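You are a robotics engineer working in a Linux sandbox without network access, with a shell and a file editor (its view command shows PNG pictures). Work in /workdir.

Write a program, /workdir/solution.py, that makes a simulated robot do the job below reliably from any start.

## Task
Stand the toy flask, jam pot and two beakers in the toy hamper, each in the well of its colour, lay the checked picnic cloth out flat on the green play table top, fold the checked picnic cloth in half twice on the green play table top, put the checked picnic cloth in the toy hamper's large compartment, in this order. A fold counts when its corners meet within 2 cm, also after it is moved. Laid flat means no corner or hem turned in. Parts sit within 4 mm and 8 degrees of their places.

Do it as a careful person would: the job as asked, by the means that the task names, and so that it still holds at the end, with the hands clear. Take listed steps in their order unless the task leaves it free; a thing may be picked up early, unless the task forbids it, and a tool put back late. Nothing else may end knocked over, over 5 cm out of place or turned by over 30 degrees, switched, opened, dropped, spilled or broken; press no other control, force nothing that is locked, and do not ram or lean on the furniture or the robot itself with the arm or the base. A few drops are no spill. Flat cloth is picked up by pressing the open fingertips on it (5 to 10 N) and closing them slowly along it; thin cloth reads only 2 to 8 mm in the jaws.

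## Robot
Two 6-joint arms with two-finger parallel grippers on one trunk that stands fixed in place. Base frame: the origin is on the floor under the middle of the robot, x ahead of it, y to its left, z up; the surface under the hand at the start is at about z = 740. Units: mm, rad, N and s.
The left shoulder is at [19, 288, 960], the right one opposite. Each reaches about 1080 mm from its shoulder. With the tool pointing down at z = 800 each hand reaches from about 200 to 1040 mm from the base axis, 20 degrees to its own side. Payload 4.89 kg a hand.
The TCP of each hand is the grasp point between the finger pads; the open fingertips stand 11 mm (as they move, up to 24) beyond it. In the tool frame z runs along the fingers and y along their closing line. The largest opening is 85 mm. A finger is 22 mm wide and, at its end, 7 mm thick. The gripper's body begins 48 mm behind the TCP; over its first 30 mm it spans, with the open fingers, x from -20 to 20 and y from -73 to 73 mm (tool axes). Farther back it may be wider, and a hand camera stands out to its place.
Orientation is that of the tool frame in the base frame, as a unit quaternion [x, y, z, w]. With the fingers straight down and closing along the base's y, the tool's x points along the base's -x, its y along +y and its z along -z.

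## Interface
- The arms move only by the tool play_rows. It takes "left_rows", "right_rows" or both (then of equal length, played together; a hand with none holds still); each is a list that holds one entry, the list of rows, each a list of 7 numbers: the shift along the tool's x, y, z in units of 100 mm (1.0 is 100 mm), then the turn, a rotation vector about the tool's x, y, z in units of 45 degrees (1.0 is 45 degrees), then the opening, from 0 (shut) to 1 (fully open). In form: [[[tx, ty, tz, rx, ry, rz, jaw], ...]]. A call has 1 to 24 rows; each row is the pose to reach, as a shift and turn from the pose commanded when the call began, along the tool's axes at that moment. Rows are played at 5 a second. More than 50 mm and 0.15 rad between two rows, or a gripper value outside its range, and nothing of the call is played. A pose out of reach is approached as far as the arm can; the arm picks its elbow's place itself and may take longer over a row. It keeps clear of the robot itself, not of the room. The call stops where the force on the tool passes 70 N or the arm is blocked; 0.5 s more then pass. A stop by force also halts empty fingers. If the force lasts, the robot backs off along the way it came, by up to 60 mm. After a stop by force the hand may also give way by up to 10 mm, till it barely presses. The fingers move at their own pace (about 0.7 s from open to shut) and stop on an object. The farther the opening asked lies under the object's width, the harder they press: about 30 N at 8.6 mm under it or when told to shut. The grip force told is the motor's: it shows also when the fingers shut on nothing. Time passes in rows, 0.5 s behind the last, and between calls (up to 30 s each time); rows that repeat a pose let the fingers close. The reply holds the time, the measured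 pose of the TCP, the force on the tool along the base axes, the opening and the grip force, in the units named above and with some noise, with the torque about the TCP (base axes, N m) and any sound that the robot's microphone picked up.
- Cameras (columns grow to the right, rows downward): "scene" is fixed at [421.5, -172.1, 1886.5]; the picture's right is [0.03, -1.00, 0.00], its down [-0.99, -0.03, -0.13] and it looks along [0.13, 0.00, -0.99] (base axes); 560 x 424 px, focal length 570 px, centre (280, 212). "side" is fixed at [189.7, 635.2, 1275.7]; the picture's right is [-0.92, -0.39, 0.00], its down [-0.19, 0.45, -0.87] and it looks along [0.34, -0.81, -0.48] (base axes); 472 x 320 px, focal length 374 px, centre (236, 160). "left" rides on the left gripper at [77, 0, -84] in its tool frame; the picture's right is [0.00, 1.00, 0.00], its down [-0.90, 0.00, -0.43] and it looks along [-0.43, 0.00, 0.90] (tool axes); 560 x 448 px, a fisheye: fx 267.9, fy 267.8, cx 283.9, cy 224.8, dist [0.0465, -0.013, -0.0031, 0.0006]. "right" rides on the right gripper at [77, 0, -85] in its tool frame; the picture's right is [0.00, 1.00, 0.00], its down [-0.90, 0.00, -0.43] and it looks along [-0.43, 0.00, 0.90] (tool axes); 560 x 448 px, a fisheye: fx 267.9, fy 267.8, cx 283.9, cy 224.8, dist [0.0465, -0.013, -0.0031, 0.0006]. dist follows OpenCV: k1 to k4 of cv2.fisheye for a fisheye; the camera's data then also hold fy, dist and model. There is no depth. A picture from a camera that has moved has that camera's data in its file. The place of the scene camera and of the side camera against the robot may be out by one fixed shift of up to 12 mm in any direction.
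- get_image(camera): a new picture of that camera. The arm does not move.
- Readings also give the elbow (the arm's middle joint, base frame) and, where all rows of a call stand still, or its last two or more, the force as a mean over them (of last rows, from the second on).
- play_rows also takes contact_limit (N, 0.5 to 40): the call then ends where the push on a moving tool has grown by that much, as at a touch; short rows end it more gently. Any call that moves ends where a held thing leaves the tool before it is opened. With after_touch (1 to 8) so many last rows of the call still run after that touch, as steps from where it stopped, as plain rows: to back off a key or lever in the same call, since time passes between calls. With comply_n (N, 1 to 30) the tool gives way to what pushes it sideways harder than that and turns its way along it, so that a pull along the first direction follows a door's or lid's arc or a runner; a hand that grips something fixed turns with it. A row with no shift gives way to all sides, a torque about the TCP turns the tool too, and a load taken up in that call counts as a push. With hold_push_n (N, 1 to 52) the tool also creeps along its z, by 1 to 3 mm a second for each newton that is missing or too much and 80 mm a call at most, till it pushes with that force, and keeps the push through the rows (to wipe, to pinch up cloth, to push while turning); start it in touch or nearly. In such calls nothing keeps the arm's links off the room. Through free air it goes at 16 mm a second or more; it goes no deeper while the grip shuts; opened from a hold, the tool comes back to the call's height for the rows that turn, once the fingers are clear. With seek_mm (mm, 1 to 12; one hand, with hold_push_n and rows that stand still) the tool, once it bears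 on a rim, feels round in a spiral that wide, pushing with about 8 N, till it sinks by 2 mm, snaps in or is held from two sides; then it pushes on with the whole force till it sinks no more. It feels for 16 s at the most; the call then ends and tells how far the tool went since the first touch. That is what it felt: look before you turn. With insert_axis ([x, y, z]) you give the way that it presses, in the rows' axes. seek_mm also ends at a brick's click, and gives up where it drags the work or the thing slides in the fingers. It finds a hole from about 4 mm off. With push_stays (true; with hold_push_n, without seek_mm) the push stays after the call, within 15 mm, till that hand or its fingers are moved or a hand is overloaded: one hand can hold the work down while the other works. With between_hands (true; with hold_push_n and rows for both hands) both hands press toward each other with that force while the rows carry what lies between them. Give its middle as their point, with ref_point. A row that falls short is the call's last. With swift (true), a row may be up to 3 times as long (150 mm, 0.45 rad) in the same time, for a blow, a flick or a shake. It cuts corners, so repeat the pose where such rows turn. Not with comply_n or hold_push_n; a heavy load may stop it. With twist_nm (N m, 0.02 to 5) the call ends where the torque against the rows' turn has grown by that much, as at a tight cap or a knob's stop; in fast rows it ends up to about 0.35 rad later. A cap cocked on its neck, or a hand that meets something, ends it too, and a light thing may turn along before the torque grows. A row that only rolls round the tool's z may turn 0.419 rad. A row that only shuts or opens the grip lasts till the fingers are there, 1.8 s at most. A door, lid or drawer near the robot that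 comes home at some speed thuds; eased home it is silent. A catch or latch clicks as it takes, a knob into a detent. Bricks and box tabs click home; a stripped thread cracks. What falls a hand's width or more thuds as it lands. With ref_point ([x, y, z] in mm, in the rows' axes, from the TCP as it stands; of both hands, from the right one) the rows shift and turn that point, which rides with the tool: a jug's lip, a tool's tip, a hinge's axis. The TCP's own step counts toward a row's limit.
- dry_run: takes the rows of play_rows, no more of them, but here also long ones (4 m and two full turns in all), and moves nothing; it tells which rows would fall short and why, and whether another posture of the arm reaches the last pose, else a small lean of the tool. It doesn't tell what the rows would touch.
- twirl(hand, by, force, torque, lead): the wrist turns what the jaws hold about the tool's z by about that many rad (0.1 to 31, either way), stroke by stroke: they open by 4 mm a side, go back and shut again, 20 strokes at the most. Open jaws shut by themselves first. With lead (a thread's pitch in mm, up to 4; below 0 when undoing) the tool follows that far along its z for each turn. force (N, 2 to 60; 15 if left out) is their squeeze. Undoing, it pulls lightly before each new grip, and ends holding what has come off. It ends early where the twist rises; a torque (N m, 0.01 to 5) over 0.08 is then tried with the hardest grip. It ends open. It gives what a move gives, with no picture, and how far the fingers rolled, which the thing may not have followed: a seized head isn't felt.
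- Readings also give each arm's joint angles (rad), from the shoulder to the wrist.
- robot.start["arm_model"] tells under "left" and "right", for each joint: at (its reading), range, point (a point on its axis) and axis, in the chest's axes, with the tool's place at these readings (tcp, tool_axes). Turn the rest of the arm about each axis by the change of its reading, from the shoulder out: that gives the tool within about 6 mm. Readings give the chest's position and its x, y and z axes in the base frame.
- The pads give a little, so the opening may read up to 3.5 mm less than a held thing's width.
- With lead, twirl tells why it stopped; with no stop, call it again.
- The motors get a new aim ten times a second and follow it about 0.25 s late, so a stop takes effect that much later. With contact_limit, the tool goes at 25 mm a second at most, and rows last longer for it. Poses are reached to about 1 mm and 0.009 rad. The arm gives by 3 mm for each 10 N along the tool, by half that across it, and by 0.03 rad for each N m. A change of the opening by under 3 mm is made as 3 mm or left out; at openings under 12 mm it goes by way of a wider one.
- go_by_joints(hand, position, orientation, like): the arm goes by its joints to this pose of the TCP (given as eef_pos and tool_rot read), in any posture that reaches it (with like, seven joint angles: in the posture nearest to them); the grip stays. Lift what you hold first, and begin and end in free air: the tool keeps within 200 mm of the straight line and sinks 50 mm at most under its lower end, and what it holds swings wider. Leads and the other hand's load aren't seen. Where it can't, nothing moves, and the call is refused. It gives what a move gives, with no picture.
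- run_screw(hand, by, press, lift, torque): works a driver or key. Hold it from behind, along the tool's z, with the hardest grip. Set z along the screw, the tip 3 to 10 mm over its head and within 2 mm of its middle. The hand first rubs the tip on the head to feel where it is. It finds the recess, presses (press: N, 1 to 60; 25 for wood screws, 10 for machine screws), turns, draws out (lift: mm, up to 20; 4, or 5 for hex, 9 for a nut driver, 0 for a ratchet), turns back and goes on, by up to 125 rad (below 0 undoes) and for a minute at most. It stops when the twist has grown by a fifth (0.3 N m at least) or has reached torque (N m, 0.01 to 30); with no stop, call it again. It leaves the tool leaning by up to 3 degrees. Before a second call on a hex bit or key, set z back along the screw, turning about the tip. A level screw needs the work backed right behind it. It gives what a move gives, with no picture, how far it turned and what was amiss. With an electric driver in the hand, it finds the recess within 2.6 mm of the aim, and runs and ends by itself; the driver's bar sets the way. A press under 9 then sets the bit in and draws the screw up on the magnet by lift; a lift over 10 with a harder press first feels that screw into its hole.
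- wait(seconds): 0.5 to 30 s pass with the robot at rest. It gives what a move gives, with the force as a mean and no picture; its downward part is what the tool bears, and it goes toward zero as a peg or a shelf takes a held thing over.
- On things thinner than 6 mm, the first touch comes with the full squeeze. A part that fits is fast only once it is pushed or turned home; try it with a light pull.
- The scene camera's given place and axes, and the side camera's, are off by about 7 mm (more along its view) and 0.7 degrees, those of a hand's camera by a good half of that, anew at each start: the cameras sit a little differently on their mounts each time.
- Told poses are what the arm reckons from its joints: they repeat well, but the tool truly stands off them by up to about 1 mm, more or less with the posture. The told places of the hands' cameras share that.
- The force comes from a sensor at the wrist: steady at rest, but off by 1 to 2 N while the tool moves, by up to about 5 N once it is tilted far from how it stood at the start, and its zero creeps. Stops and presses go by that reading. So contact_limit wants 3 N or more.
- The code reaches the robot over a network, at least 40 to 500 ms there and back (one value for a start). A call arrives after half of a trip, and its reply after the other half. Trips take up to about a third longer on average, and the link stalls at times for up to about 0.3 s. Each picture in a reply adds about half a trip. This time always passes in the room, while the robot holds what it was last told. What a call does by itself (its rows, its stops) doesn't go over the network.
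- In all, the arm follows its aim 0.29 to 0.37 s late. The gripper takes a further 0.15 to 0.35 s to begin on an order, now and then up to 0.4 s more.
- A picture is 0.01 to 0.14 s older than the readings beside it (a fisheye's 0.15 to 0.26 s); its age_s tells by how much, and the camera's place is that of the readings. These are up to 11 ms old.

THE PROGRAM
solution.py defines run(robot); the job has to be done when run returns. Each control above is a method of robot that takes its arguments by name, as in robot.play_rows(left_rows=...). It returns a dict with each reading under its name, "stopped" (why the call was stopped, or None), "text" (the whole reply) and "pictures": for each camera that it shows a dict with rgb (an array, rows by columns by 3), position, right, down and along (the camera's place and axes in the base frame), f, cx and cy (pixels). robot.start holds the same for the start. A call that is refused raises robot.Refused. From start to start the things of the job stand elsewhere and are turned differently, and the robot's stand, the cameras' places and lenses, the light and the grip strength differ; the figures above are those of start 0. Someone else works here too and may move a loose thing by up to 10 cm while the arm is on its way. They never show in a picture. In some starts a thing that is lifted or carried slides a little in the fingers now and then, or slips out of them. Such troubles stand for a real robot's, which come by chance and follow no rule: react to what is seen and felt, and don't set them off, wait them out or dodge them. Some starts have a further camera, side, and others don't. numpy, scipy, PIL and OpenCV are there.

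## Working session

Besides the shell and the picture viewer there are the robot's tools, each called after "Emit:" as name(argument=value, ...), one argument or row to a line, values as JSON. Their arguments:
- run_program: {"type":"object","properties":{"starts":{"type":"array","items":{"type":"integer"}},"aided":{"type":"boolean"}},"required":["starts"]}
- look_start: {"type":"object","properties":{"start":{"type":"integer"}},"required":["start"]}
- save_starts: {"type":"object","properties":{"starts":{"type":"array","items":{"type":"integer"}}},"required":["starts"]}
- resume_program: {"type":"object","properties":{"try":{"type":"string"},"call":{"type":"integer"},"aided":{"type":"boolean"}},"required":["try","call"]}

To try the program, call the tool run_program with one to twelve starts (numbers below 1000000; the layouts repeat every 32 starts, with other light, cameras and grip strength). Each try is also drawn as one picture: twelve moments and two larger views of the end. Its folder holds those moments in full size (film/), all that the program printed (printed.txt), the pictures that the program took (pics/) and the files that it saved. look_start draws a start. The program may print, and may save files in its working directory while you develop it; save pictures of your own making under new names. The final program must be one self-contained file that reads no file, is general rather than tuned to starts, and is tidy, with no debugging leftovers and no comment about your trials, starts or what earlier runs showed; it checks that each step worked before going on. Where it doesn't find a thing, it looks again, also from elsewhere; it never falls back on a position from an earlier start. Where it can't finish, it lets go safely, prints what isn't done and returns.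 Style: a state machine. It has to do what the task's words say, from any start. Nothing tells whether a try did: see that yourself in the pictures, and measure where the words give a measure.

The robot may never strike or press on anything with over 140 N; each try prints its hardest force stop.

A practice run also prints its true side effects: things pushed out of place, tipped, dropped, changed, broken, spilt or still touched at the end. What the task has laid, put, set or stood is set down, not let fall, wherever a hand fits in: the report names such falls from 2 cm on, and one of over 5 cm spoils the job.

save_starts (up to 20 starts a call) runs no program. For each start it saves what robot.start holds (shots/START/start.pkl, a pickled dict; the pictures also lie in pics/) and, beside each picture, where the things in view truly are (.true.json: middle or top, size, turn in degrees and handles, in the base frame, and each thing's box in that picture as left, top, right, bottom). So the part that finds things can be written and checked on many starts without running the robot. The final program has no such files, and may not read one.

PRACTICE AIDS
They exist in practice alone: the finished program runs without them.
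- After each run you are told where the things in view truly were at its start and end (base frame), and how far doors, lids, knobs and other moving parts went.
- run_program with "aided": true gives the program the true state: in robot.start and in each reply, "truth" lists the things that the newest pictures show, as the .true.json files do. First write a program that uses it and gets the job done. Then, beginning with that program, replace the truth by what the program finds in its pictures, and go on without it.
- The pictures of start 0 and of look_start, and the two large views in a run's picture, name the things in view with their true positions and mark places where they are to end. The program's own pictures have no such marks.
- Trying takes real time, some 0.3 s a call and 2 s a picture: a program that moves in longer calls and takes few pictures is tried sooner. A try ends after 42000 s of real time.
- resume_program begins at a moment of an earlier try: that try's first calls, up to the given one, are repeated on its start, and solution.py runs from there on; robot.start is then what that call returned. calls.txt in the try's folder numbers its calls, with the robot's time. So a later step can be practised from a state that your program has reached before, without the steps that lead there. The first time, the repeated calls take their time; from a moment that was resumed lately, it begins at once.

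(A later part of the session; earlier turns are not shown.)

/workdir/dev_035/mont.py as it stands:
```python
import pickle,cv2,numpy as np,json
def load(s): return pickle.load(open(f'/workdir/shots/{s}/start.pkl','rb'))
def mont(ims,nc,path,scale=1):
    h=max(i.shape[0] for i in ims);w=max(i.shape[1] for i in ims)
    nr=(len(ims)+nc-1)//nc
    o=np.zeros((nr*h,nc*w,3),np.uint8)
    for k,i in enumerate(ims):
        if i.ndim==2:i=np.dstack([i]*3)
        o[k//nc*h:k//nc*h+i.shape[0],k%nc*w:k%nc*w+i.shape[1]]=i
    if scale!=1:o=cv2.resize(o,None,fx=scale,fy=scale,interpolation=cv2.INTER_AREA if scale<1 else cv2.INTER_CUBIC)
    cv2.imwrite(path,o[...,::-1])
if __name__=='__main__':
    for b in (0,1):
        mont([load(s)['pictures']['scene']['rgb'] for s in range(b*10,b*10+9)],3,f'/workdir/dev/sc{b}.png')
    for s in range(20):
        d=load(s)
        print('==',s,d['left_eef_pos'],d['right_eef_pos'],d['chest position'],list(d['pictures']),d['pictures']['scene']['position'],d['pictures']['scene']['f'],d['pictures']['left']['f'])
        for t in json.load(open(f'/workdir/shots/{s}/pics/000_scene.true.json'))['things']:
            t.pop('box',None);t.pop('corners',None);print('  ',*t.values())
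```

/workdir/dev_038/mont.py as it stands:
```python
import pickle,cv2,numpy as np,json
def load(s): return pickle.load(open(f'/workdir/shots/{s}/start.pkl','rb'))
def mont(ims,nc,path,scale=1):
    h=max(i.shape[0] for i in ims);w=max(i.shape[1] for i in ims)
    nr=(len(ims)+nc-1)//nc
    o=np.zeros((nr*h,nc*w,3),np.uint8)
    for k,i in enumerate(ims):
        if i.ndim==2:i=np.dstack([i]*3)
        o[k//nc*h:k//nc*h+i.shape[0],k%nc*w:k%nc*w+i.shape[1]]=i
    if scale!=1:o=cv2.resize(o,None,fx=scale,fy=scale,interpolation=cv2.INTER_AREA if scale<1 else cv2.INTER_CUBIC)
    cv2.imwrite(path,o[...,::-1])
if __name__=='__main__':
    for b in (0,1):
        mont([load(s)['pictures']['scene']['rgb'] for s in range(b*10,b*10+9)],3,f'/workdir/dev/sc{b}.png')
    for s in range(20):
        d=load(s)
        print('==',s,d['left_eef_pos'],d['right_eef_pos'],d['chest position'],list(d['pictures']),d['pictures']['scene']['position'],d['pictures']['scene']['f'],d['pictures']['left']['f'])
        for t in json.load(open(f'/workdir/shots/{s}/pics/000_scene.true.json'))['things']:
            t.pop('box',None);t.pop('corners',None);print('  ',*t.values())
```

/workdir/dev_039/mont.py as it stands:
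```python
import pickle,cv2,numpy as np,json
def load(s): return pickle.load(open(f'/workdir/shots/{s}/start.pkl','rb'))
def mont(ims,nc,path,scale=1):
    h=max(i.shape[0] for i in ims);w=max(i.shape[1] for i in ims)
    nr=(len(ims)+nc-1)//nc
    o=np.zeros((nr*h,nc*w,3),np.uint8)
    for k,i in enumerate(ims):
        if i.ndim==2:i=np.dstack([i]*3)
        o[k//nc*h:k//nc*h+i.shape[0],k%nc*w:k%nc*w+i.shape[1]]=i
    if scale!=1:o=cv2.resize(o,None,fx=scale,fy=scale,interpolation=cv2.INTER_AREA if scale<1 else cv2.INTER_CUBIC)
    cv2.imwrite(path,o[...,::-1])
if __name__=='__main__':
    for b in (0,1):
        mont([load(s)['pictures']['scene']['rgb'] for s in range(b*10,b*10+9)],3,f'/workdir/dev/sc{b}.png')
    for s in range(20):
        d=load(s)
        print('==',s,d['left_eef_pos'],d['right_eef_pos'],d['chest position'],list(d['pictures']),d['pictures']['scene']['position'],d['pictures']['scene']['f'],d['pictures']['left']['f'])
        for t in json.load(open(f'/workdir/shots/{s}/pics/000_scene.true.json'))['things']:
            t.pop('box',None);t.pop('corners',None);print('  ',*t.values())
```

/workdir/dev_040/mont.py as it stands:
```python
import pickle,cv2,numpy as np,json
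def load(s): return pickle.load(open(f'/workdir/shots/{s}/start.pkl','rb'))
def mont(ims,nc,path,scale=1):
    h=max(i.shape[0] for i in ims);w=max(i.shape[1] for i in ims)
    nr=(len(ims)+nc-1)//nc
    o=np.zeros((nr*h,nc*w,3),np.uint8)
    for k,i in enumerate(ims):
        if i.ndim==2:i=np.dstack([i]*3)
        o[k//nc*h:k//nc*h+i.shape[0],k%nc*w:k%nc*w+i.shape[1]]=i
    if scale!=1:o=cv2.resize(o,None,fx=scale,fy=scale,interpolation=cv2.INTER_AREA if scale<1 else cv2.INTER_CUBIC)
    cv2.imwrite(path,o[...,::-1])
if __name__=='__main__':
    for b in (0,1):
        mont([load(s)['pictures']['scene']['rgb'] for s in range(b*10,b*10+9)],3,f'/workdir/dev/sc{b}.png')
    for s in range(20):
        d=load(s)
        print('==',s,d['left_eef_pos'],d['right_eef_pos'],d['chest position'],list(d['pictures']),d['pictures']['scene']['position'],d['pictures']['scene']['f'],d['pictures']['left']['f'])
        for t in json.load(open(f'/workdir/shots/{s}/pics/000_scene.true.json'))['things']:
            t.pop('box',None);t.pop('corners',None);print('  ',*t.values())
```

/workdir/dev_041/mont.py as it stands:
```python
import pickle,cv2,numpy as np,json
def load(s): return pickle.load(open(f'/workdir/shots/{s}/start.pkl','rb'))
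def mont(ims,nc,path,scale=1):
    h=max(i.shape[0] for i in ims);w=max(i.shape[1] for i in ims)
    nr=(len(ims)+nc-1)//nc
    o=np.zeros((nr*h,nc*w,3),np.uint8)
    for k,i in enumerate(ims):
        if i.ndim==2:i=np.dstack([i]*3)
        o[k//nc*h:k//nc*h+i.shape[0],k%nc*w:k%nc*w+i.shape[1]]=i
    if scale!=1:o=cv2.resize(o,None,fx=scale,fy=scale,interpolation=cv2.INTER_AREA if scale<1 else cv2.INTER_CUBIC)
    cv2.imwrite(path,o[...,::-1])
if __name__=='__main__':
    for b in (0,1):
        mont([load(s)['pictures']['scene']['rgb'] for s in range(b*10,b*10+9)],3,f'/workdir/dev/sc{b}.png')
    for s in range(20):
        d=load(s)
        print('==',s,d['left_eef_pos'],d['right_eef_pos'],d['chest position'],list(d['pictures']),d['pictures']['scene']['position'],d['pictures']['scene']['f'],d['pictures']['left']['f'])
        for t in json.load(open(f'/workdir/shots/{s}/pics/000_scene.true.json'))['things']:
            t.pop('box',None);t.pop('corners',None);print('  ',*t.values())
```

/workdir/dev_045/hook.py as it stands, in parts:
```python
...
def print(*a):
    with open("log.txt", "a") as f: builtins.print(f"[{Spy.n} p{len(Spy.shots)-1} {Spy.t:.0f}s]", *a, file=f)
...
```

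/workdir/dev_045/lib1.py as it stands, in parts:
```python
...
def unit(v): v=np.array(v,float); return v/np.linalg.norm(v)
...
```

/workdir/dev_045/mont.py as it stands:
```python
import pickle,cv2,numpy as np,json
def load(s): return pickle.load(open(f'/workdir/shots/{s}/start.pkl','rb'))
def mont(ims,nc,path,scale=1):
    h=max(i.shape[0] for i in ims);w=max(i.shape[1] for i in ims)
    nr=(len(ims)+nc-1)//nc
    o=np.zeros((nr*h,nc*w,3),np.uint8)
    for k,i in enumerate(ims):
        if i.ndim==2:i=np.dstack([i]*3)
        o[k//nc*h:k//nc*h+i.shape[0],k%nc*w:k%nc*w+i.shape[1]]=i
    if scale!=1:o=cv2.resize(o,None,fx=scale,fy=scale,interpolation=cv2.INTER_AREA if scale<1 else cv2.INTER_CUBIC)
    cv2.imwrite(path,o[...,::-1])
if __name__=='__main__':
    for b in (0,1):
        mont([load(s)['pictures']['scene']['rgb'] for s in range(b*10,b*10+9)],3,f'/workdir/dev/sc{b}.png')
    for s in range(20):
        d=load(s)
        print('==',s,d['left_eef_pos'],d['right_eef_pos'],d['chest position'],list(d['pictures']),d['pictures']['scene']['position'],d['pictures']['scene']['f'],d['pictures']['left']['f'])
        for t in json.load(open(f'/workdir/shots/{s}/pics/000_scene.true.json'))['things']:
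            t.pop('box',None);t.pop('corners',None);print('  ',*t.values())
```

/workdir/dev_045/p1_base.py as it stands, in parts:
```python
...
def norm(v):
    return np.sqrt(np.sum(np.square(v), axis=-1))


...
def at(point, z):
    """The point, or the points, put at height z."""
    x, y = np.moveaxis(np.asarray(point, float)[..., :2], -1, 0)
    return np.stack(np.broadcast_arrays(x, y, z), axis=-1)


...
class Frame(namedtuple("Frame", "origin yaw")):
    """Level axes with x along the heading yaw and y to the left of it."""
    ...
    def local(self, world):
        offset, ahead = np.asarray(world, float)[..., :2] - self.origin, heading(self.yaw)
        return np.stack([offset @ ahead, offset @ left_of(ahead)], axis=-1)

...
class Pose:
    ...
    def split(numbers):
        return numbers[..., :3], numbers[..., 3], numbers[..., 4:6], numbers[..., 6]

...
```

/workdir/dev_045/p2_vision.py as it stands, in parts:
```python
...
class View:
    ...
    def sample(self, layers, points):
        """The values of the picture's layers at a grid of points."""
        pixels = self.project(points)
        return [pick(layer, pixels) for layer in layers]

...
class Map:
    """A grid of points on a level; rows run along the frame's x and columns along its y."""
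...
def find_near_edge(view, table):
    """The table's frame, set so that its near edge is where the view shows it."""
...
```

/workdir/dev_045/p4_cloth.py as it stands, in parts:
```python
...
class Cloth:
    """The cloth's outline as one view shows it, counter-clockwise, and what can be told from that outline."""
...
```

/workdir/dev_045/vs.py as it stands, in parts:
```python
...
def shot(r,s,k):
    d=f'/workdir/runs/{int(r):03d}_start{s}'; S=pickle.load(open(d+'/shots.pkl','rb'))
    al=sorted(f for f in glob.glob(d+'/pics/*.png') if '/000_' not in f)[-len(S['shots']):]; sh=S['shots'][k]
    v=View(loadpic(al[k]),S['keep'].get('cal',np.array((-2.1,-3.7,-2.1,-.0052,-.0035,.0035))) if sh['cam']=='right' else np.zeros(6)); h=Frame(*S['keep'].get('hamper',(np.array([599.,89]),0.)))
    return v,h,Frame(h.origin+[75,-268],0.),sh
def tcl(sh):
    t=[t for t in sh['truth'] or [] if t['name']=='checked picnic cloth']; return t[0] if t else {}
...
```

```bash
cd /workdir/dev; cat p4_cloth.py; cat hook.py; cat vs.py
```

```text
# ---------------------------------------------------------------------------------------- the cloth

Corner = namedtuple("Corner", "index point sides angle sureness")


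class Cloth:
    """The cloth's outline as one view shows it, counter-clockwise, and what can be told from that outline."""

    PITCH = 1.25

    def __init__(self, view, table, hamper, z=TABLE_Z + 2):
        self.view, self.z = view, z
        self.grid = grid = Map(table, TABLE_HALF + 60, self.PITCH, z)
        red, straw, green, clear, self.shade = view.sample(
            [view.colour("red"), view.colour("straw"), view.green, view.clear, view.red], grid.points)
        checks = cv2.morphologyEx((red * clear > 0.5).astype(np.uint8), cv2.MORPH_OPEN, self.brush(2))
        body = cv2.morphologyEx(checks, cv2.MORPH_CLOSE, self.brush(13))
        body = self.largest(cv2.morphologyEx(body, cv2.MORPH_OPEN, self.brush(4)))
        # The pale checks along the outline can be told only from the table's green and the hamper's straw.
        near = cv2.dilate(body, self.brush(16))
        ground = (green > 0.5) | ((straw > 0.5) & (hamper.beyond(HAMPER_HALF, grid.points) < 20) & (body == 0))
        doubtful = cv2.dilate(cv2.erode((1 - near) & ~ground, self.brush(4)), self.brush(18))
        on_table = Frame(table.world((-5, 0)), table.yaw).beyond(TABLE_HALF - (7, 12), grid.points) < 0
        mask = (body | near & (on_table | 1 - doubtful)) & ~ground & (clear > 0.5)
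        self.mask = self.largest(cv2.morphologyEx(mask, cv2.MORPH_OPEN, self.brush(2)))
        self.share = float(self.mask.sum()) * (self.PITCH / CLOTH_SIDE) ** 2
        self.seen = self.share > 0.04
        if not self.seen:
            return
        self.whole = clear[cv2.dilate(self.mask, self.brush(5)) > 0].min() > 0.5
        contour = cv2.findContours(self.mask, cv2.RETR_EXTERNAL, cv2.CHAIN_APPROX_NONE)[0][0][:, 0, ::-1]
        self.outline = spaced(grid.world(contour), 1.05)
        self.centre = grid.world(np.argwhere(self.mask).mean(axis=0))
        inner = cv2.erode(self.mask, self.brush(2)) > 0
        self.spots, self.whiteness = grid.points[inner][:, :2], np.exp(-self.shade[inner])

    def brush(self, radius):
        return cv2.getStructuringElement(cv2.MORPH_ELLIPSE, (2 * int(radius / self.PITCH) + 1,) * 2)

    @staticmethod
    def largest(mask):
        contours = cv2.findContours(mask, cv2.RETR_EXTERNAL, cv2.CHAIN_APPROX_SIMPLE)[0]
        return cv2.drawContours(0 * mask, sorted(contours, key=cv2.contourArea)[-1:], -1, 1, -1)

    def depth(self, point):
        """How far inside the outline the point lies."""
        return cv2.pointPolygonTest(self.outline.astype(np.float32), tuple(map(float, point[:2])), True)

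    def has_moved(self, view):
        """Whether the view shows checks where the cloth wasn't."""
        red, = view.sample([view.colour("red")], self.grid.points)
        stray = (red > 0.5) & (cv2.dilate(self.mask, self.brush(12)) == 0) & (norm(self.grid.points - view.position) < 240)
        return stray.sum() * self.PITCH ** 2 > 700

    def slid(self, view, corners, expected):
        """How far two neighbouring corners have slid, going by the outline next to them; else the expected shift."""
        middle, outline = corners.mean(axis=0), self.outline[::3]
        near = norm(outline - middle) < 125
        inward = left_of(unit(np.roll(outline, -2, axis=0) - np.roll(outline, 2, axis=0)))[near]
        green = cv2.GaussianBlur(view.sample([view.green], self.grid.points)[0], (0, 0), 1.5)
        shifts = Map(Frame(expected, 0.0), (30, 30), 1.5).points[..., :2].reshape(-1, 1, 2)
        best = (0.15, expected + 0 * corners)
        for swing in np.arange(-0.12, 0.121, 0.02):
            inner, outer = (pick(green, self.grid.cells(
                middle + shifts + rotated(outline[near] + way * inward - middle, swing))[..., ::-1]) for way in (2, -2))
            scores = np.mean(outer - inner, axis=1) - 0.3 * abs(swing)
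            if scores.max() > best[0]:
                best = (scores.max(), middle + shifts[scores.argmax()] + rotated(corners - middle, swing) - corners)
        print("slid %.2f" % best[0], best[1].round(1).tolist())  #DBG
        return best[1]

    def bulge(self, other, inset):
        """How far the cloth rises above its lower parts, counting what lies that far inside its outline.

        A spot's height is the level at which the other view agrees best with this one.
        """
        def blurred(layer, width=2.5):
            return cv2.GaussianBlur(layer, (0, 0), width)

        points, scores = Map(Frame(self.centre, 0.0), (180, 180), 2.0).points, []
        for level in self.z + np.arange(-8, 40):
            shades = (view.sample([view.red], at(points, level))[0] for view in (self.view, other))
            one, two = (shade - blurred(shade, 6) for shade in shades)
            scores.append(blurred(one * two) / np.sqrt(blurred(one * one) * blurred(two * two) + 1e-5))
        inside = pick(cv2.erode(self.mask, self.brush(inset)), self.grid.cells(points)[..., ::-1]) > 0.5
        heights = np.argmax(scores, axis=0)[inside & (np.max(scores, axis=0) > 0.75)]
        return np.ptp(np.percentile(heights, (15, 99.5))) if heights.size else 0.0

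    def hem_likeness(self, points, direction):
        """1 where the checks run along the direction, as they do at a hem; -1 where they cross it diagonally."""
        near = norm(self.spots - points.mean(axis=0)) < 24
        spots, whiteness = self.spots[near], self.whiteness[near]
        if len(spots) < 50:
            return 0.0
        angles = np.linspace(0, np.pi, 36, endpoint=False)
        waves = np.exp(2j * np.pi / CHECK_PERIOD * spots @ heading(bearing(direction) + angles).T)
        power = np.abs((whiteness - whiteness.mean()) @ waves) ** 4
        return float(power @ np.cos(4 * angles) / power.sum())

    def corner_at(self, index):
        """The outline's corner at that point, with how surely it is one of the cloth's own four."""
        runs = [self.outline[(index + way * np.arange(5, 40)) % len(self.outline)] for way in (-1, 1)]
        sides = np.array([unit(np.polyfit(np.arange(len(run)), run, 1)[0]) for run in runs])
        angle = np.arccos(np.clip(sides[0] @ sides[1], -1, 1))
        point = self.outline[index]
        if 0.6 < angle < 2.2:
            sharp = crossing([run.mean(axis=0) for run in runs], sides)
            point = sharp if norm(sharp - point) < 7 else point
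        hems = np.mean([self.hem_likeness(run, side) for run, side in zip(runs, sides)])
        return Corner(index, point, sides, angle, ramp(abs(angle - np.pi / 2), 0.5, 0.2) * ramp(hems, 0.0, 0.65))

    @cached_property
    def corners(self):
        outline = self.outline
        bend = wrap(bearing(np.roll(outline, -22, axis=0) - outline) - bearing(outline - np.roll(outline, 22, axis=0)))
        bend = np.mean([np.roll(bend, shift) for shift in range(-3, 4)], axis=0)
        corners = []
        while bend.max() > 0.5:
            corners.append(self.corner_at(int(bend.argmax())))
            bend[(corners[-1].index + np.arange(-24, 25)) % len(bend)] = 0
        return corners

    def hem_between(self, one, other):
        """How surely the outline from one corner on to the other is a straight hem."""
        run = np.roll(self.outline, -one.index, axis=0)[:(other.index - one.index) % len(self.outline)]
        straight = ramp(np.abs((run - one.point) @ left_of(unit(other.point - one.point))).max(), 50, 22)
        if not straight:
            return 0.0
        hems = [self.hem_likeness(part, part[-1] - part[0]) for part in np.array_split(run, 7)[1:-1]]
        return straight * ramp(np.mean(hems), -0.1, 0.6)

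    def shoulders(self):
        """The outline's length, and its widest point on either side of that line with the farther end and the width."""
        points = self.outline[::4]
        lengths = norm(points[:, None] - points)
        ends = [self.corner_at(4 * index) for index in np.unravel_index(lengths.argmax(), lengths.shape)]
        beside = (self.outline - ends[0].point) @ left_of(unit(ends[1].point - ends[0].point))
        apex = max(ends, key=lambda end: norm(end.point - self.centre))
        away = np.abs(norm(self.outline - apex.point) - 1.07 * CLOTH_SIDE)
        widest = [int(np.argmax(way * beside - 0.5 * away)) for way in (1, -1)]
        return lengths.max(), [(apex, self.corner_at(index), abs(beside[index])) for index in widest]

    @cached_property
    def box(self):
        """The corners of the four-sided figure that fits the outline, in order round it."""
        box = cv2.boxPoints(cv2.minAreaRect(self.outline.astype(np.float32))).astype(float)
        for _ in range(2):
            ends = np.roll(box, -1, axis=0)
            aims = np.linspace(box, ends, 41, axis=1)[:, 3:-3]
            runs = self.outline[norm(aims[:, :, None] - self.outline).argmin(axis=-1)].astype(np.float32)
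            lines = np.array([cv2.fitLine(run, cv2.DIST_HUBER, 0, 0.01, 0.01)[:, 0] for run in runs], float)
            if np.abs(np.sum(lines[:, :2] * unit(ends - box), axis=-1)).min() > 0.95:
                box = np.array([crossing(pair[:, 2:], pair[:, :2]) for pair in (lines[[i - 1, i]] for i in range(4))])
        return box

    @property
    def sides(self):
        """The lengths of the box's sides; each runs from the corner of its number to the next."""
        return norm(np.roll(self.box, -1, axis=0) - self.box)

    def stripes_along(self, side):
        """Points at even steps just inside that side of the box, and how much cloth the stripes count up to each."""
        start, end = self.box[side], self.box[(side + 1) % 4]
        frame = Frame(start, bearing(end - start))
        inward = np.sign(frame.local(self.centre)[1])
        local = np.stack(np.meshgrid(np.arange(-20, norm(end - start) + 20), inward * np.arange(10.0, 31.0)), axis=-1)
        points = frame.world(local)
        points = points[:, pick(self.mask, self.grid.cells(points)[..., ::-1]).mean(axis=0) > 0.5]
        shade, steps = pick(self.shade, self.grid.cells(points)[..., ::-1]).mean(axis=0), np.arange(points.shape[1])
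        waves = (shade - gaussian_filter1d(shade, 12)) * np.exp(-2j * np.pi * steps / CHECK_PERIOD)
        phases = np.angle(gaussian_filter1d(waves, 7, mode="constant"))[np.clip(steps, 12, len(steps) - 13)]
        ahead = np.unwrap(phases) * CHECK_PERIOD / (2 * np.pi)
        return points[0] - 10 * inward * left_of(heading(frame.yaw)), steps + ahead - ahead[0]

    @cached_property
    def middles(self):
        """The point of each side of the box that has as much cloth before it as behind it, wrinkles included."""
        return np.array([points[np.abs(counted - counted[-1] / 2).argmin()]
                         for points, counted in map(self.stripes_along, range(4))])

    @cached_property
    def tips(self):
        """The points of the outline that reach farthest into the box's corners."""
        return self.outline[np.argmax(self.outline @ (self.box - self.box.mean(axis=0)).T, axis=0)]

    @property
    def unevenness(self):
        """How far the outline and the box stray from each other at the most."""
        distances = norm(np.vstack([self.box, spaced(self.box, 2.0)])[:, None] - self.outline)
        return max(distances.min(axis=0).max(), distances.min(axis=1).max())


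def crossing(points, directions):
    """Where two lines meet."""
    normals = left_of(directions)
    return np.linalg.solve(normals, np.sum(normals * points, axis=-1))


import time, builtins, traceback, pickle
np.set_printoptions(precision=1, suppress=True, linewidth=250, legacy="1.25")
class Spy:
    n = 0; t = 0; truth = {}; t0 = time.time(); shots = []
    def __init__(s, robot):
        s.r = robot; s.start = robot.start; s.Refused = robot.Refused; s.see(robot.start)
    def see(s, rep):
        Spy.t = rep.get("time_s", Spy.t)
        b = [t for t in rep.get("truth", []) if t["name"] == "toy beaker"]
        for t in rep.get("truth", []): Spy.truth[t["name"]] = t
        if b: Spy.truth["beakers"] = b
    def __getattr__(s, name):
        def call(**kw):
            rep = getattr(s.r, name)(**kw); Spy.n += 1; s.see(rep)
            extra = [l[:110] for l in rep["text"].split("\n") if l and not l.startswith(("left_", "right_", "time_s", "chest", "left joints", "right joints", "stops so far", "hardest press")) and "as was asked" not in l]
            if extra and name != "get_image": print("  !", rep.get("left_width"), rep.get("right_width"), extra)
            if name == "get_image":
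                Spy.shots.append(dict(n=Spy.n, cam=kw["camera"], truth=rep.get("truth")))
            return rep
        return call
def print(*a):
    with open("log.txt", "a") as f: builtins.print(f"[{Spy.n} p{len(Spy.shots)-1} {Spy.t:.0f}s]", *a, file=f)
def TC():
    t = Spy.truth.get("checked picnic cloth")
    return np.array(t["own_corners"]) if t else None
def TS():
    t = Spy.truth.get("checked picnic cloth")
    return " ".join("%d,%d,%d" % (c[0], c[1], c[2] - 740) for c in t["own_corners"]) + f" open {t['lies_open']} top {t['top_z']-740:.0f}" if t else ""
def TID(p):
    c = TC()
    if c is None: return "?"
    d = norm(c[:, :2] - p); return int(d.argmin()) if d.min() < 20 else "-"
def SNAP(job, tag):
    if Spy.truth:
        job.arms.look("side" if "side" in job.arms.robot.start.get("pictures", {}) else "scene"); print(" ", tag, TS())
def PICS(job, tag):
    if Spy.truth:
        for h in HANDS: job.arms.look(h)
    print(" ", tag, [job.arms.width(h) for h in HANDS], TS())
run_plain = run
def run(robot):
    try: run_plain(Spy(robot))
    except Exception: print("CRASH", traceback.format_exc()[-900:]); builtins.print("CRASH")
    print("real", int(time.time() - Spy.t0))
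    pickle.dump(dict(shots=Spy.shots, keep=KEEP), open("shots.pkl", "wb"))
KEEP = {}
# survey pictures with perception overlay: python3 vs.py ncols scale half run:start:idx,...
import sys,os; os.system('rm -f /workdir/dev/m.png')
from vc import *
def shot(r,s,k):
    d=f'/workdir/runs/{int(r):03d}_start{s}'; S=pickle.load(open(d+'/shots.pkl','rb'))
    al=sorted(f for f in glob.glob(d+'/pics/*.png') if '/000_' not in f)[-len(S['shots']):]; sh=S['shots'][k]
    v=View(loadpic(al[k]),S['keep'].get('cal',np.array((-2.1,-3.7,-2.1,-.0052,-.0035,.0035))) if sh['cam']=='right' else np.zeros(6)); h=Frame(*S['keep'].get('hamper',(np.array([599.,89]),0.)))
    return v,h,Frame(h.origin+[75,-268],0.),sh
def tcl(sh):
    t=[t for t in sh['truth'] or [] if t['name']=='checked picnic cloth']; return t[0] if t else {}
if __name__=='__main__':
    ims=[]
    for a in sys.argv[4:]:
        r,s,ks=a.split(':')
        for k in ks.split(','):
            v,h,table,sh=shot(r,s,int(k)); c=Cloth(v,table,h); t=tcl(sh)
            ims.append(draw(v,table,c,int(sys.argv[3]),t.get('own_corners'),f"{s}:p{k} {t.get('lies_open','')} a{c.share:.2f}"))
    mont(ims,int(sys.argv[1]),'/workdir/dev/m.png',float(sys.argv[2]))
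```

```bash
cd /workdir/dev; cat vc.py; cat hm.py; cat f6.py; ls ../runs | awk -F_ '{print $1}' | uniq -c | tail -8 | tr '\n' ' '; cat p2_vision.py | sed -n 1,75p
```

```text
# view cloth perception: python3 vc.py ncols scale files...
import sys,glob,pickle,time,json
src=''.join(open('/workdir/dev/'+f).read() for f in ('p1_base.py','p2_vision.py','p3_toys.py','p4_cloth.py')); exec(src)
from geo import loadpic; from mont import mont
def draw(view,table,c,half=230,tc=None,tag=''):
    g=Map(Frame(c.centre,0.),(half,half),1.,742)
    im=np.clip(view.sample([view.rgb],g.points)[0],0,255).astype(np.uint8)[::-1,::-1].copy()
    px=lambda p:tuple(int(round(v)) for v in (2*half-g.cells(p))[::-1])
    for p in c.outline[::3]: cv2.circle(im,px(p),0,(0,0,255),-1)
    for k in c.corners:
        cv2.circle(im,px(k.point),2,(0,0,0),-1)
        cv2.putText(im,'%d/%.1f'%(np.degrees(k.angle),k.sureness),px(k.point-unit(k.sides[0]+k.sides[1])*20+[0,30]),0,.45,(0,0,160),1)
    if tc is not None:
        for i,p in enumerate(tc): cv2.circle(im,px(p),4,(255,0,255),1); cv2.putText(im,str(i),px(np.array(p[:2])+[4,-4]),0,.5,(255,0,255),2)
    cv2.putText(im,tag,(4,16),0,.55,(255,255,0),2)
    return im
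if __name__=='__main__':
    ims=[]
    for f in sys.argv[3:]:
        s=int(f.split('_start')[1].split('/')[0]) if '_start' in f else int(f.split('shots/')[1].split('/')[0])
        T=json.load(open(f'/workdir/shots/{s%32}/pics/000_scene.true.json'))['things']
        table=Frame(np.array([t for t in T if 'table top' in t['name']][0]['top'][:2]),0.)
        tc=[t for t in T if t['name']=='checked picnic cloth']; tc=tc[0]['own_corners'] if tc and ('000_' in f or '001_' in f) else None
        v=View(loadpic(f)); t=time.time(); c=Cloth(v,table); print(s,int(c.area),c.whole,round(time.time()-t,2),end='; ')
        if c.area: ims.append(draw(v,table,c,170,tc,str(s)))
    mont(ims,int(sys.argv[1]),'/workdir/dev/m.png',float(sys.argv[2]))
# height maps of fresh folds: python3 hm.py folds runs
import sys,re; A=sys.argv[1:]; sys.argv=sys.argv[:1]
from vs import *
def heights(self,other):
    blurred=lambda layer,width=2.5: cv2.GaussianBlur(layer,(0,0),width)
    points, scores = Map(Frame(self.centre, 0.0), (180, 180), 2.0).points, []
    for level in self.z + np.arange(-8, 40):
        shades = (view.sample([view.red], at(points, level))[0] for view in (self.view, other))
        one, two = (shade - blurred(shade, 6) for shade in shades)
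        scores.append(blurred(one * two) / np.sqrt(blurred(one * one) * blurred(two * two) + 1e-5))
    inside = pick(cv2.erode(self.mask, self.brush(2)), self.grid.cells(points)[..., ::-1]) > 0.5
    return points,np.where(inside&(np.max(scores,axis=0)>.75),np.argmax(scores,axis=0),np.nan)
F=int(A[0]); out=[]
for r in A[1:]:
  for f in sorted(glob.glob(f'/workdir/runs/{r}_start*/log.txt')):
    s=f.split('start')[1].split('/')[0]; L=open(f).read().split('\n')
    for i,l in enumerate(L):
        if ' neat %d'%F in l:
            k=int(l.split()[1][1:]); v,h,table,sh=shot(r,s,k-1); o=shot(r,s,k)[0]; table=find_near_edge(v,table); c=Cloth(v,table,h); t=tcl(sh)
            C=np.array(t['own_corners']); D=norm(C[:,None]-C); S=D.max() if F==2 else min(max(D[0,1],D[2,3]),max(D[0,3],D[1,2]))
            P,H=heights(c,o); g=Map(Frame(c.centre,0.),(180,180),1.,744); im=np.clip(v.sample([v.rgb],g.points)[0],0,255).astype(np.uint8)
            out.append(dict(tag=f'{r}:{s}:{k-1}',S=S,b=float(l.split()[-1]),P=P,H=H,C=C,top=t['top_z']-740,box=c.box,unev=c.unevenness,im=im,centre=c.centre,outline=c.outline))
pickle.dump(out,open(f'/tmp/hm{F}.pkl','wb'))
# fold-1 offsets, top minus bottom
import sys,re,glob,numpy as np
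R=[]
for r in sys.argv[1:]:
  for f in sorted(glob.glob(f'/workdir/runs/{r}_start*/log.txt')):
    s=f.split('start')[1].split('/')[0]; st=0
    for l in open(f):
        w=l.split('] ',1)[-1].split(); C=np.array(re.findall(r'(-?\d+),(-?\d+),(-?\d+)',l),float)
        if not w: continue
        if w[0]=='plan': st=1; swing=float(w[4]); lead=np.radians(float(w[6])); leans=l.split('leans')[1].strip()
        if w[0]=='While': st=0
        if w[0]=='SEE' and len(C)==4:
            if st:
                a=lead-swing; fwd=pre[:,:2]@[np.cos(a),np.sin(a)]; o=np.argsort(fwd); top,bot=o[:2],o[2:]
                M=np.array([[np.cos(lead),np.sin(lead)],[-np.sin(lead),np.cos(lead)]]); Q=np.c_[C[:,:2]@M.T,C[:,2]]
                top=top[np.argsort(-Q[top,1])]; bot=bot[np.argsort(-Q[bot,1])]; d=Q[top]-Q[bot]
                R.append(np.r_[d[:,:2].ravel()]); print(r,'%4s'%s,'sw %4.1f'%swing,'L',d[0].astype(int),'R',d[1].astype(int),'width top %d bot %d'%(Q[top[0],1]-Q[top[1],1],Q[bot[0],1]-Q[bot[1],1]),'pre %d %d'%(np.linalg.norm(pre[top[0],:2]-pre[top[1],:2]),np.linalg.norm(pre[bot[0],:2]-pre[bot[1],:2])),'prez',pre[top,2].astype(int),pre[bot,2].astype(int),leans); st=0
            pre=C
print(np.median(R,0),np.std(R,0).round(1))
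      2 038      12 039      12 040      12 041       4 042      12 043      12 044      12 045 
# ---------------------------------------------------------------------------------------- pictures

TABLE_CHROMA = np.array([-0.20, -0.14])
OWN_FINGERS = np.array([(0, 448), (70, 328), (125, 322), (165, 266), (206, 266), (206, 335), (188, 355), (215, 392),
                        (353, 392), (380, 355), (362, 335), (362, 266), (403, 266), (443, 322), (498, 328), (560, 440),
                        (560, 448)], np.int32)


def pick(layer, pixels, blend=cv2.INTER_LINEAR):
    """The layer's values at a row or a grid of pixels."""
    if not pixels.size:
        return np.zeros(pixels.shape[:-1] + layer.shape[2:])
    values = cv2.remap(np.asarray(layer, np.float32), pixels.reshape(len(pixels), -1, 2).astype(np.float32), None, blend)
    return values.reshape(pixels.shape[:-1] + layer.shape[2:])


class View:
    """One picture with its camera. Colours are judged against the table's green, which shows the cast."""

    def __init__(self, picture, mount_error):
        self.picture = picture
        self.fisheye = picture.get("model") == "fisheye"
        self.focal = np.array([picture["f"], picture.get("fy", picture["f"])])
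        self.middle = np.array([picture["cx"], picture["cy"]]) - 0.5
        self.remount(mount_error)
        self.rgb = np.asarray(picture["rgb"], np.float32)
        self.log = np.log(cv2.GaussianBlur(self.rgb, (0, 0), 0.7) + 4)
        red, blue = self.log[..., 0] - self.log[..., 1], self.log[..., 2] - self.log[..., 1]
        self.green = (red + blue < -0.17) & (red < -0.02) & (blue < -0.02)
        cast = [np.median(c[self.green]) for c in (red, blue)] - TABLE_CHROMA if self.green.sum() > 2000 else (0, 0)
        self.red, self.blue = red - np.float32(cast[0]), blue - np.float32(cast[1])
        self.white = ramp(self.red + self.blue, -0.22, -0.12) * ramp(-np.hypot(self.red, self.blue), -0.36, -0.24)
        self.clear = np.ones(red.shape, np.float32)
        if self.fisheye:
            self.clear = cv2.circle(0 * self.clear, tuple(int(c) for c in self.middle), 290, 1, -1)
            cv2.fillPoly(self.clear, [OWN_FINGERS], 0)

    def remount(self, error):
        """Corrects the camera's told place by a shift and a turn in its own axes."""
        axes = np.column_stack([self.picture[name] for name in ("right", "down", "along")])
        self.position = np.asarray(self.picture["position"]) + axes @ error[:3]
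        self.axes = axes @ turn(error[3:])

    def bend(self, angle):
        return np.polyval([*self.picture["dist"][::-1], 1.0], angle ** 2)

    def project(self, points):
        seen = (np.asarray(points, float) - self.position) @ self.axes
        if not self.fisheye:
            return self.middle + self.focal * seen[..., :2] / np.maximum(seen[..., 2:], 1.0)
        angle = np.arctan2(norm(seen[..., :2]), seen[..., 2])
        return self.middle + self.focal * unit(seen[..., :2]) * (angle * self.bend(np.minimum(angle, 1.4)))[..., None]

    def on_level(self, pixels, z):
        """The points at height z that the pixels show."""
        flat = (np.asarray(pixels, float) - self.middle) / self.focal
        if self.fisheye:
            angle = norm(flat)
            for _ in range(6):
                angle = norm(flat) / self.bend(angle)
            flat = unit(flat) * np.tan(np.minimum(angle, 1.5))[..., None]
        rays = at(flat, 1.0) @ self.axes.T
        return self.position + rays * ((z - self.position[2]) / np.minimum(rays[..., 2:], -1e-3))

    def sample(self, layers, points):
        """The values of the picture's layers at a grid of points."""
        pixels = self.project(points)
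        return [pick(layer, pixels) for layer in layers]

    def colour(self, name):
        """How surely, from 0 to 1, each pixel has the named colour."""
        red, blue = self.red, self.blue
        if name == "blue":
            return ramp(blue - red, 0.25, 0.55) * ramp(-red, 0.05, 0.15) * ramp(blue, 0.0, 0.15)
```

```bash
cd /workdir/dev; cat > h1.py <<'E'
# dataset of half-folded views
import sys,re; A=sys.argv[1:]; sys.argv=sys.argv[:1]
from vs import *
out=[]
for r in A:
  for f in sorted(glob.glob(f'/workdir/runs/{r}_start*/log.txt')):
    s=f.split('start')[1].split('/')[0]; L=open(f).read().split('\n'); st=None; n=0; ep=0
    for i,l in enumerate(L):
        w=l.split('] ',1)[-1].split()
        if not w: continue
        if w[0]=='==':
            if w[1]=='FOLD_ONCE': st=1; n=0; ep+=1
            elif w[1]!='SLIDE': st=None
        if w[0]=='SEE' and st and 'share' in l:
            k=int(l.split()[1][1:]); nxt=[m.split()[-1] for m in L[i:] if '== ' in m][:1]
            v,h,table,sh=shot(r,s,k); table=find_near_edge(v,table); c=Cloth(v,table,h); t=tcl(sh)
            if not t: continue
            C=np.array(t['own_corners']); D=norm(C[:,None]-C)
            pairs=[(0,1),(2,3)] if max(D[0,1],D[2,3])<max(D[0,3],D[1,2]) else [(0,3),(1,2)]
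            g=Map(Frame(c.centre,0.),(200,200),.8,745); im=np.clip(v.sample([v.rgb],g.points)[0],0,255).astype(np.uint8)
            out.append(dict(tag=f'{r}:{s}:{k}',ep=(r,s,ep),n=n,nxt=nxt,C=C,pairs=pairs,S=[D[p] for p in pairs],box=c.box,unev=c.unevenness,im=im,centre=c.centre,outline=c.outline,cam=v.position,beside=any(' neat ' in m for m in L[i:i+3]))); n+=1
pickle.dump(out,open('/tmp/h1.pkl','wb')); print(len(out))
E
time python3 h1.py 040 041 043 044 045
python3 - <<'E'
import pickle,numpy as np,itertools
D=pickle.load(open('/tmp/h1.pkl','rb'))
for ep,g in itertools.groupby(D,key=lambda d:d['ep']):
    g=list(g); 
    if max(max(d['S']) for d in g)>15: print(ep,' '.join('%d/%d'%tuple(d['S']) for d in g),g[-1]['nxt'])
print(len({d['ep'] for d in D}))
E
```

```text
204
('040', '61', 1) 25/6 ['LAY_FLAT']
('040', '70', 1) 7/15 6/20 6/18 ['FOLD_TWICE']
('040', '73', 1) 10/6 11/6 16/6 ['FOLD_TWICE']
('041', '100', 1) 4/13 4/16 3/16 ['FOLD_TWICE']
('041', '48', 1) 10/15 ['LAY_FLAT']
('041', '48', 2) 7/7 8/9 8/16 8/16 ['FOLD_TWICE']
('041', '64', 1) 5/17 5/13 5/26 5/26 ['FOLD_TWICE']
('041', '67', 1) 9/17 ['LAY_FLAT']
('043', '120', 1) 5/19 ['LAY_FLAT']
('043', '130', 1) 28/6 ['LAY_FLAT']
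('043', '137', 1) 14/5 14/6 20/6 ['FOLD_TWICE']
('043', '175', 1) 17/8 ['LAY_FLAT']
('043', '96', 1) 6/14 5/14 5/16 ['FOLD_TWICE']
('044', '160', 1) 11/13 12/15 14/15 ['FOLD_TWICE']
('044', '169', 1) 11/6 14/5 15/5 ['FOLD_TWICE']
('044', '169', 2) 9/5 27/5 23/5 ['FOLD_TWICE']
('044', '172', 1) 16/10 15/10 16/10 ['FOLD_TWICE']
('044', '172', 2) 15/10 16/10 19/11 ['FOLD_TWICE']
('045', '234', 1) 6/17 ['LAY_FLAT']
('045', '234', 2) 29/3 28/3 33/4 ['FOLD_TWICE']
('045', '239', 1) 33/14 35/12 35/14 ['FOLD_TWICE']
('045', '247', 1) 15/7 15/8 14/10 14/10 ['FOLD_TWICE']
('045', '248', 1) 20/9 21/9 20/8 ['FOLD_TWICE']
('045', '252', 1) 19/13 19/14 20/13 20/13 ['FOLD_TWICE']
('045', '255', 1) 10/13 8/37 7/38 7/38 ['FOLD_TWICE']
('045', '271', 1) 7/5 8/12 4/16 ['FOLD_TWICE']
70
real	0m50.057s
user	0m43.741s
sys	0m2.092s
```

```bash
cd /workdir/dev; cat > h2.py <<'E'
import pickle,numpy as np,itertools,cv2,sys
from mont import mont
D=pickle.load(open('/tmp/h1.pkl','rb'))
def crop(d,j,half=50,sc=2.4):
    p=d['pairs'][j]; m=d['C'][list(p),:2].mean(0); b=d['box'][np.linalg.norm(d['box']-m,axis=1).argmin()]; c=b+.12*(d['centre']-b)
    n=d['im'].shape[0]; cell=lambda q:(np.asarray(q)[:2]-d['centre'])/.8+(n-1)/2
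    N=int(2*half*sc); X,Y=np.meshgrid(np.arange(N),np.arange(N),indexing='ij'); W=c+np.stack([half-X/sc,half-Y/sc],-1); Q=(W-d['centre'])/.8+(n-1)/2
    im=cv2.remap(d['im'],Q[...,1].astype('f'),Q[...,0].astype('f'),cv2.INTER_CUBIC)
    for i in p:
        q=((half-(d['C'][i,:2]-c))*sc)[::-1].astype(int); cv2.circle(im,tuple(map(int,q)),4,(0,0,255),1); cv2.putText(im,'%d'%(d['C'][i,2]-740),tuple(map(int,q+5)),0,.4,(0,0,255),1)
    cv2.putText(im,d['tag'][1:]+' n%d S%d'%(d['n'],d['S'][j]),(2,12),0,.42,(255,255,0),1)
    return im
if __name__=='__main__':
    ims=[]
    for ep,g in itertools.groupby(D,key=lambda d:d['ep']):
        g=list(g)
        for j in (0,1):
            if max(d['S'][j] for d in g)>18.5:
                ims+= [crop(g[0],j),crop(g[-1],j)] if len(g)>1 else [crop(g[0],j)]
    mont(ims,6,'/workdir/dev/m.png',1.)
E
python3 h2.py
```

```text
(no output)
```

View /workdir/dev/m.png

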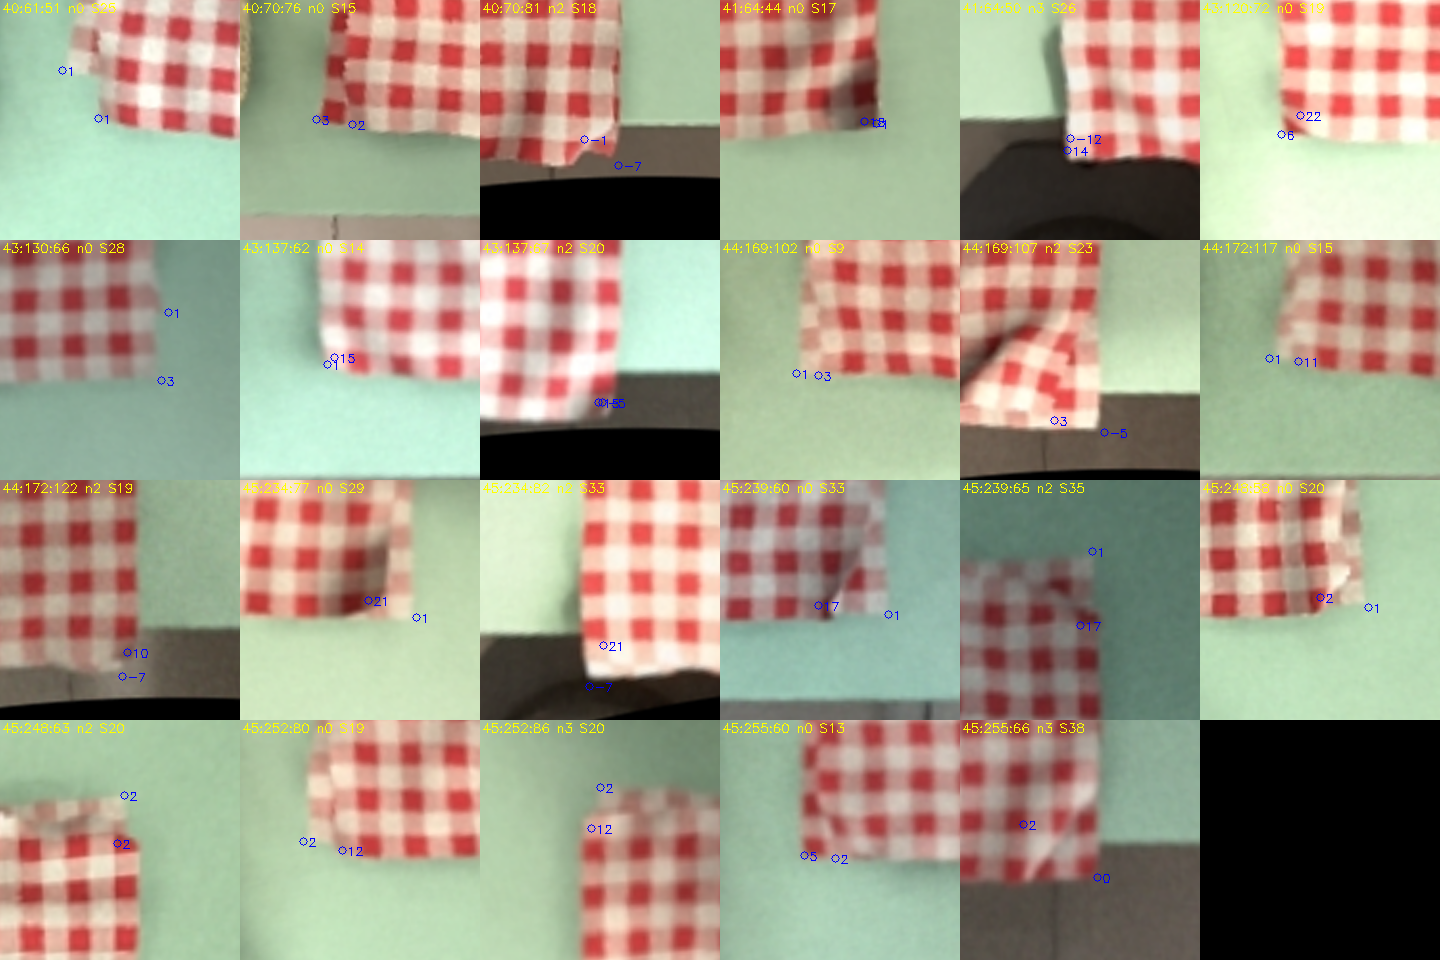

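```bash
cd /workdir/dev; cat > h3.py <<'E'
# corner disturbance features
import sys; A=sys.argv[1:]; sys.argv=sys.argv[:1]
from vs import *
D=pickle.load(open('/tmp/h1.pkl','rb'))
out=[]
for d in D:
    r,s,k=d['tag'].split(':'); v,h,table,sh=shot(r,s,int(k))
    for j,p in enumerate(d['pairs']):
        if d['S'][j]>60: continue
        m=d['C'][list(p),:2].mean(0); i=norm(d['box']-m).argmin(); b=d['box'][i]; e=[d['box'][(i+1)%4]-b,d['box'][i-1]-b]
        e.sort(key=lambda x:-norm(x)); u,w=unit(np.array(e)); X,Y=np.meshgrid(np.arange(-10,100.),np.arange(-10,100.),indexing='ij')
        P=at(b+X[...,None]*u+Y[...,None]*w,742.); red,lum,rgb=v.sample([v.red,v.log[...,0],v.rgb],P)
        out.append(dict(tag=d['tag'],n=d['n'],ep=d['ep'],S=d['S'][j],flat=norm(d['C'][p[0],:2]-d['C'][p[1],:2]),red=red,lum=lum,rgb=rgb,over=table.local(b)[0]<-250,C=[[(d['C'][q,:2]-b)@u,(d['C'][q,:2]-b)@w,d['C'][q,2]-740] for q in p],nxt=d['nxt'],unev=d['unev']))
pickle.dump(out,open('/tmp/h3.pkl','wb')); print(len(out))
E
python3 h3.py
cat > h4.py <<'E'
import pickle,numpy as np,cv2,sys
from mont import mont
D=pickle.load(open('/tmp/h3.pkl','rb')); P=19.7
def feat(d,lo=6,hi=30):
    I=d['red'].astype('f'); a=I[10+lo:10+hi,10+lo:10+hi]; T=I[10+lo+16:10+hi+24,10+lo+16:10+hi+24]
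    return 1-cv2.matchTemplate(T,a,cv2.TM_CCOEFF_NORMED).max()
def feat2(d,lo=6,hi=30):
    I=d['lum'].astype('f'); return np.ptp(np.percentile(cv2.GaussianBlur(I,(0,0),1.5)[10+lo:10+hi,10+lo:10+hi],(2,98)))
if __name__=='__main__':
  for lo,hi in ((4,24),(6,26),(6,30),(9,29),(12,32)):
    F=np.array([feat(d,lo,hi) for d in D]); S=np.array([d['flat'] if d['over'] else d['S'] for d in D])
    print(lo,hi,'good pct',np.percentile(F[S<14],(50,80,90,95,99)).round(2),'mid',np.percentile(F[(S>=14)&(S<19)],(10,50,90)).round(2))
    print('   ',' '.join('%s:%d=%.2f'%(D[i]['tag'].split(':')[1],S[i],F[i]) for i in np.flatnonzero(S>=19)))
E
python3 h4.py
```

```text
408
4 24 good pct [0.03 0.09 0.16 0.25 0.61] mid [0.04 0.11 0.56]
    61:25=0.12 70:20=0.26 120:19=0.13 130:28=0.01 169:27=0.64 169:21=0.63 234:29=0.17 234:28=0.04 239:33=0.77 239:35=0.69 239:35=0.78 248:20=0.16 248:21=0.13 248:20=0.16 252:19=0.20 252:19=0.13 252:20=0.12 252:20=0.13 255:37=0.45 255:38=0.67 255:38=0.63
6 26 good pct [0.02 0.04 0.07 0.15 0.58] mid [0.03 0.06 0.5 ]
    61:25=0.10 70:20=0.18 120:19=0.07 130:28=0.00 169:27=0.72 169:21=0.73 234:29=0.07 234:28=0.02 239:33=0.62 239:35=0.40 239:35=0.61 248:20=0.12 248:21=0.05 248:20=0.07 252:19=0.06 252:19=0.03 252:20=0.02 252:20=0.04 255:37=0.44 255:38=0.50 255:38=0.53
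6 30 good pct [0.03 0.06 0.1  0.16 0.61] mid [0.03 0.07 0.46]
    61:25=0.12 70:20=0.14 120:19=0.06 130:28=0.00 169:27=0.77 169:21=0.82 234:29=0.06 234:28=0.02 239:33=0.55 239:35=0.38 239:35=0.54 248:20=0.10 248:21=0.07 248:20=0.07 252:19=0.05 252:19=0.03 252:20=0.02 252:20=0.04 255:37=0.38 255:38=0.50 255:38=0.47
9 29 good pct [0.02 0.04 0.06 0.09 0.51] mid [0.01 0.03 0.19]
    61:25=0.06 70:20=0.04 120:19=0.02 130:28=0.00 169:27=0.77 169:21=0.81 234:29=0.03 234:28=0.02 239:33=0.41 239:35=0.18 239:35=0.37 248:20=0.04 248:21=0.05 248:20=0.02 252:19=0.01 252:19=0.01 252:20=0.01 252:20=0.02 255:37=0.18 255:38=0.16 255:38=0.19
12 32 good pct [0.02 0.04 0.06 0.09 0.38] mid [0.01 0.02 0.04]
    61:25=0.02 70:20=0.01 120:19=0.01 130:28=0.00 169:27=0.74 169:21=0.61 234:29=0.03 234:28=0.01 239:33=0.16 239:35=0.07 239:35=0.16 248:20=0.02 248:21=0.03 248:20=0.03 252:19=0.00 252:19=0.01 252:20=0.01 252:20=0.02 255:37=0.06 255:38=0.06 255:38=0.07
```

```bash
cd /workdir/dev; cat > h5.py <<'E'
from h4 import *
F=np.array([feat(d,6,26) for d in D]); ims=[]
for i in np.argsort(-F)[:40]:
    d=D[i]; im=cv2.resize(np.clip(d['rgb'][:70,:70],0,255).astype(np.uint8),None,fx=2.5,fy=2.5,interpolation=cv2.INTER_CUBIC)
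    for c in d['C']:
        q=(int((c[1]+10)*2.5),int((c[0]+10)*2.5)); cv2.circle(im,q,4,(0,0,255),1); cv2.putText(im,'%d'%c[2],(q[0]+5,q[1]+5),0,.4,(0,0,255),1)
    cv2.putText(im,d['tag'][1:]+' n%d'%d['n'],(2,150),0,.42,(0,0,0),1); cv2.putText(im,'S%d F%.2f %s'%(d['S'],F[i],d['nxt'][0][:6] if d['nxt'] else ''),(2,168),0,.42,(0,0,0),1); ims.append(im)
mont(ims,8,'/workdir/dev/m.png',1.)
E
python3 h5.py
```

```text
(no output)
```

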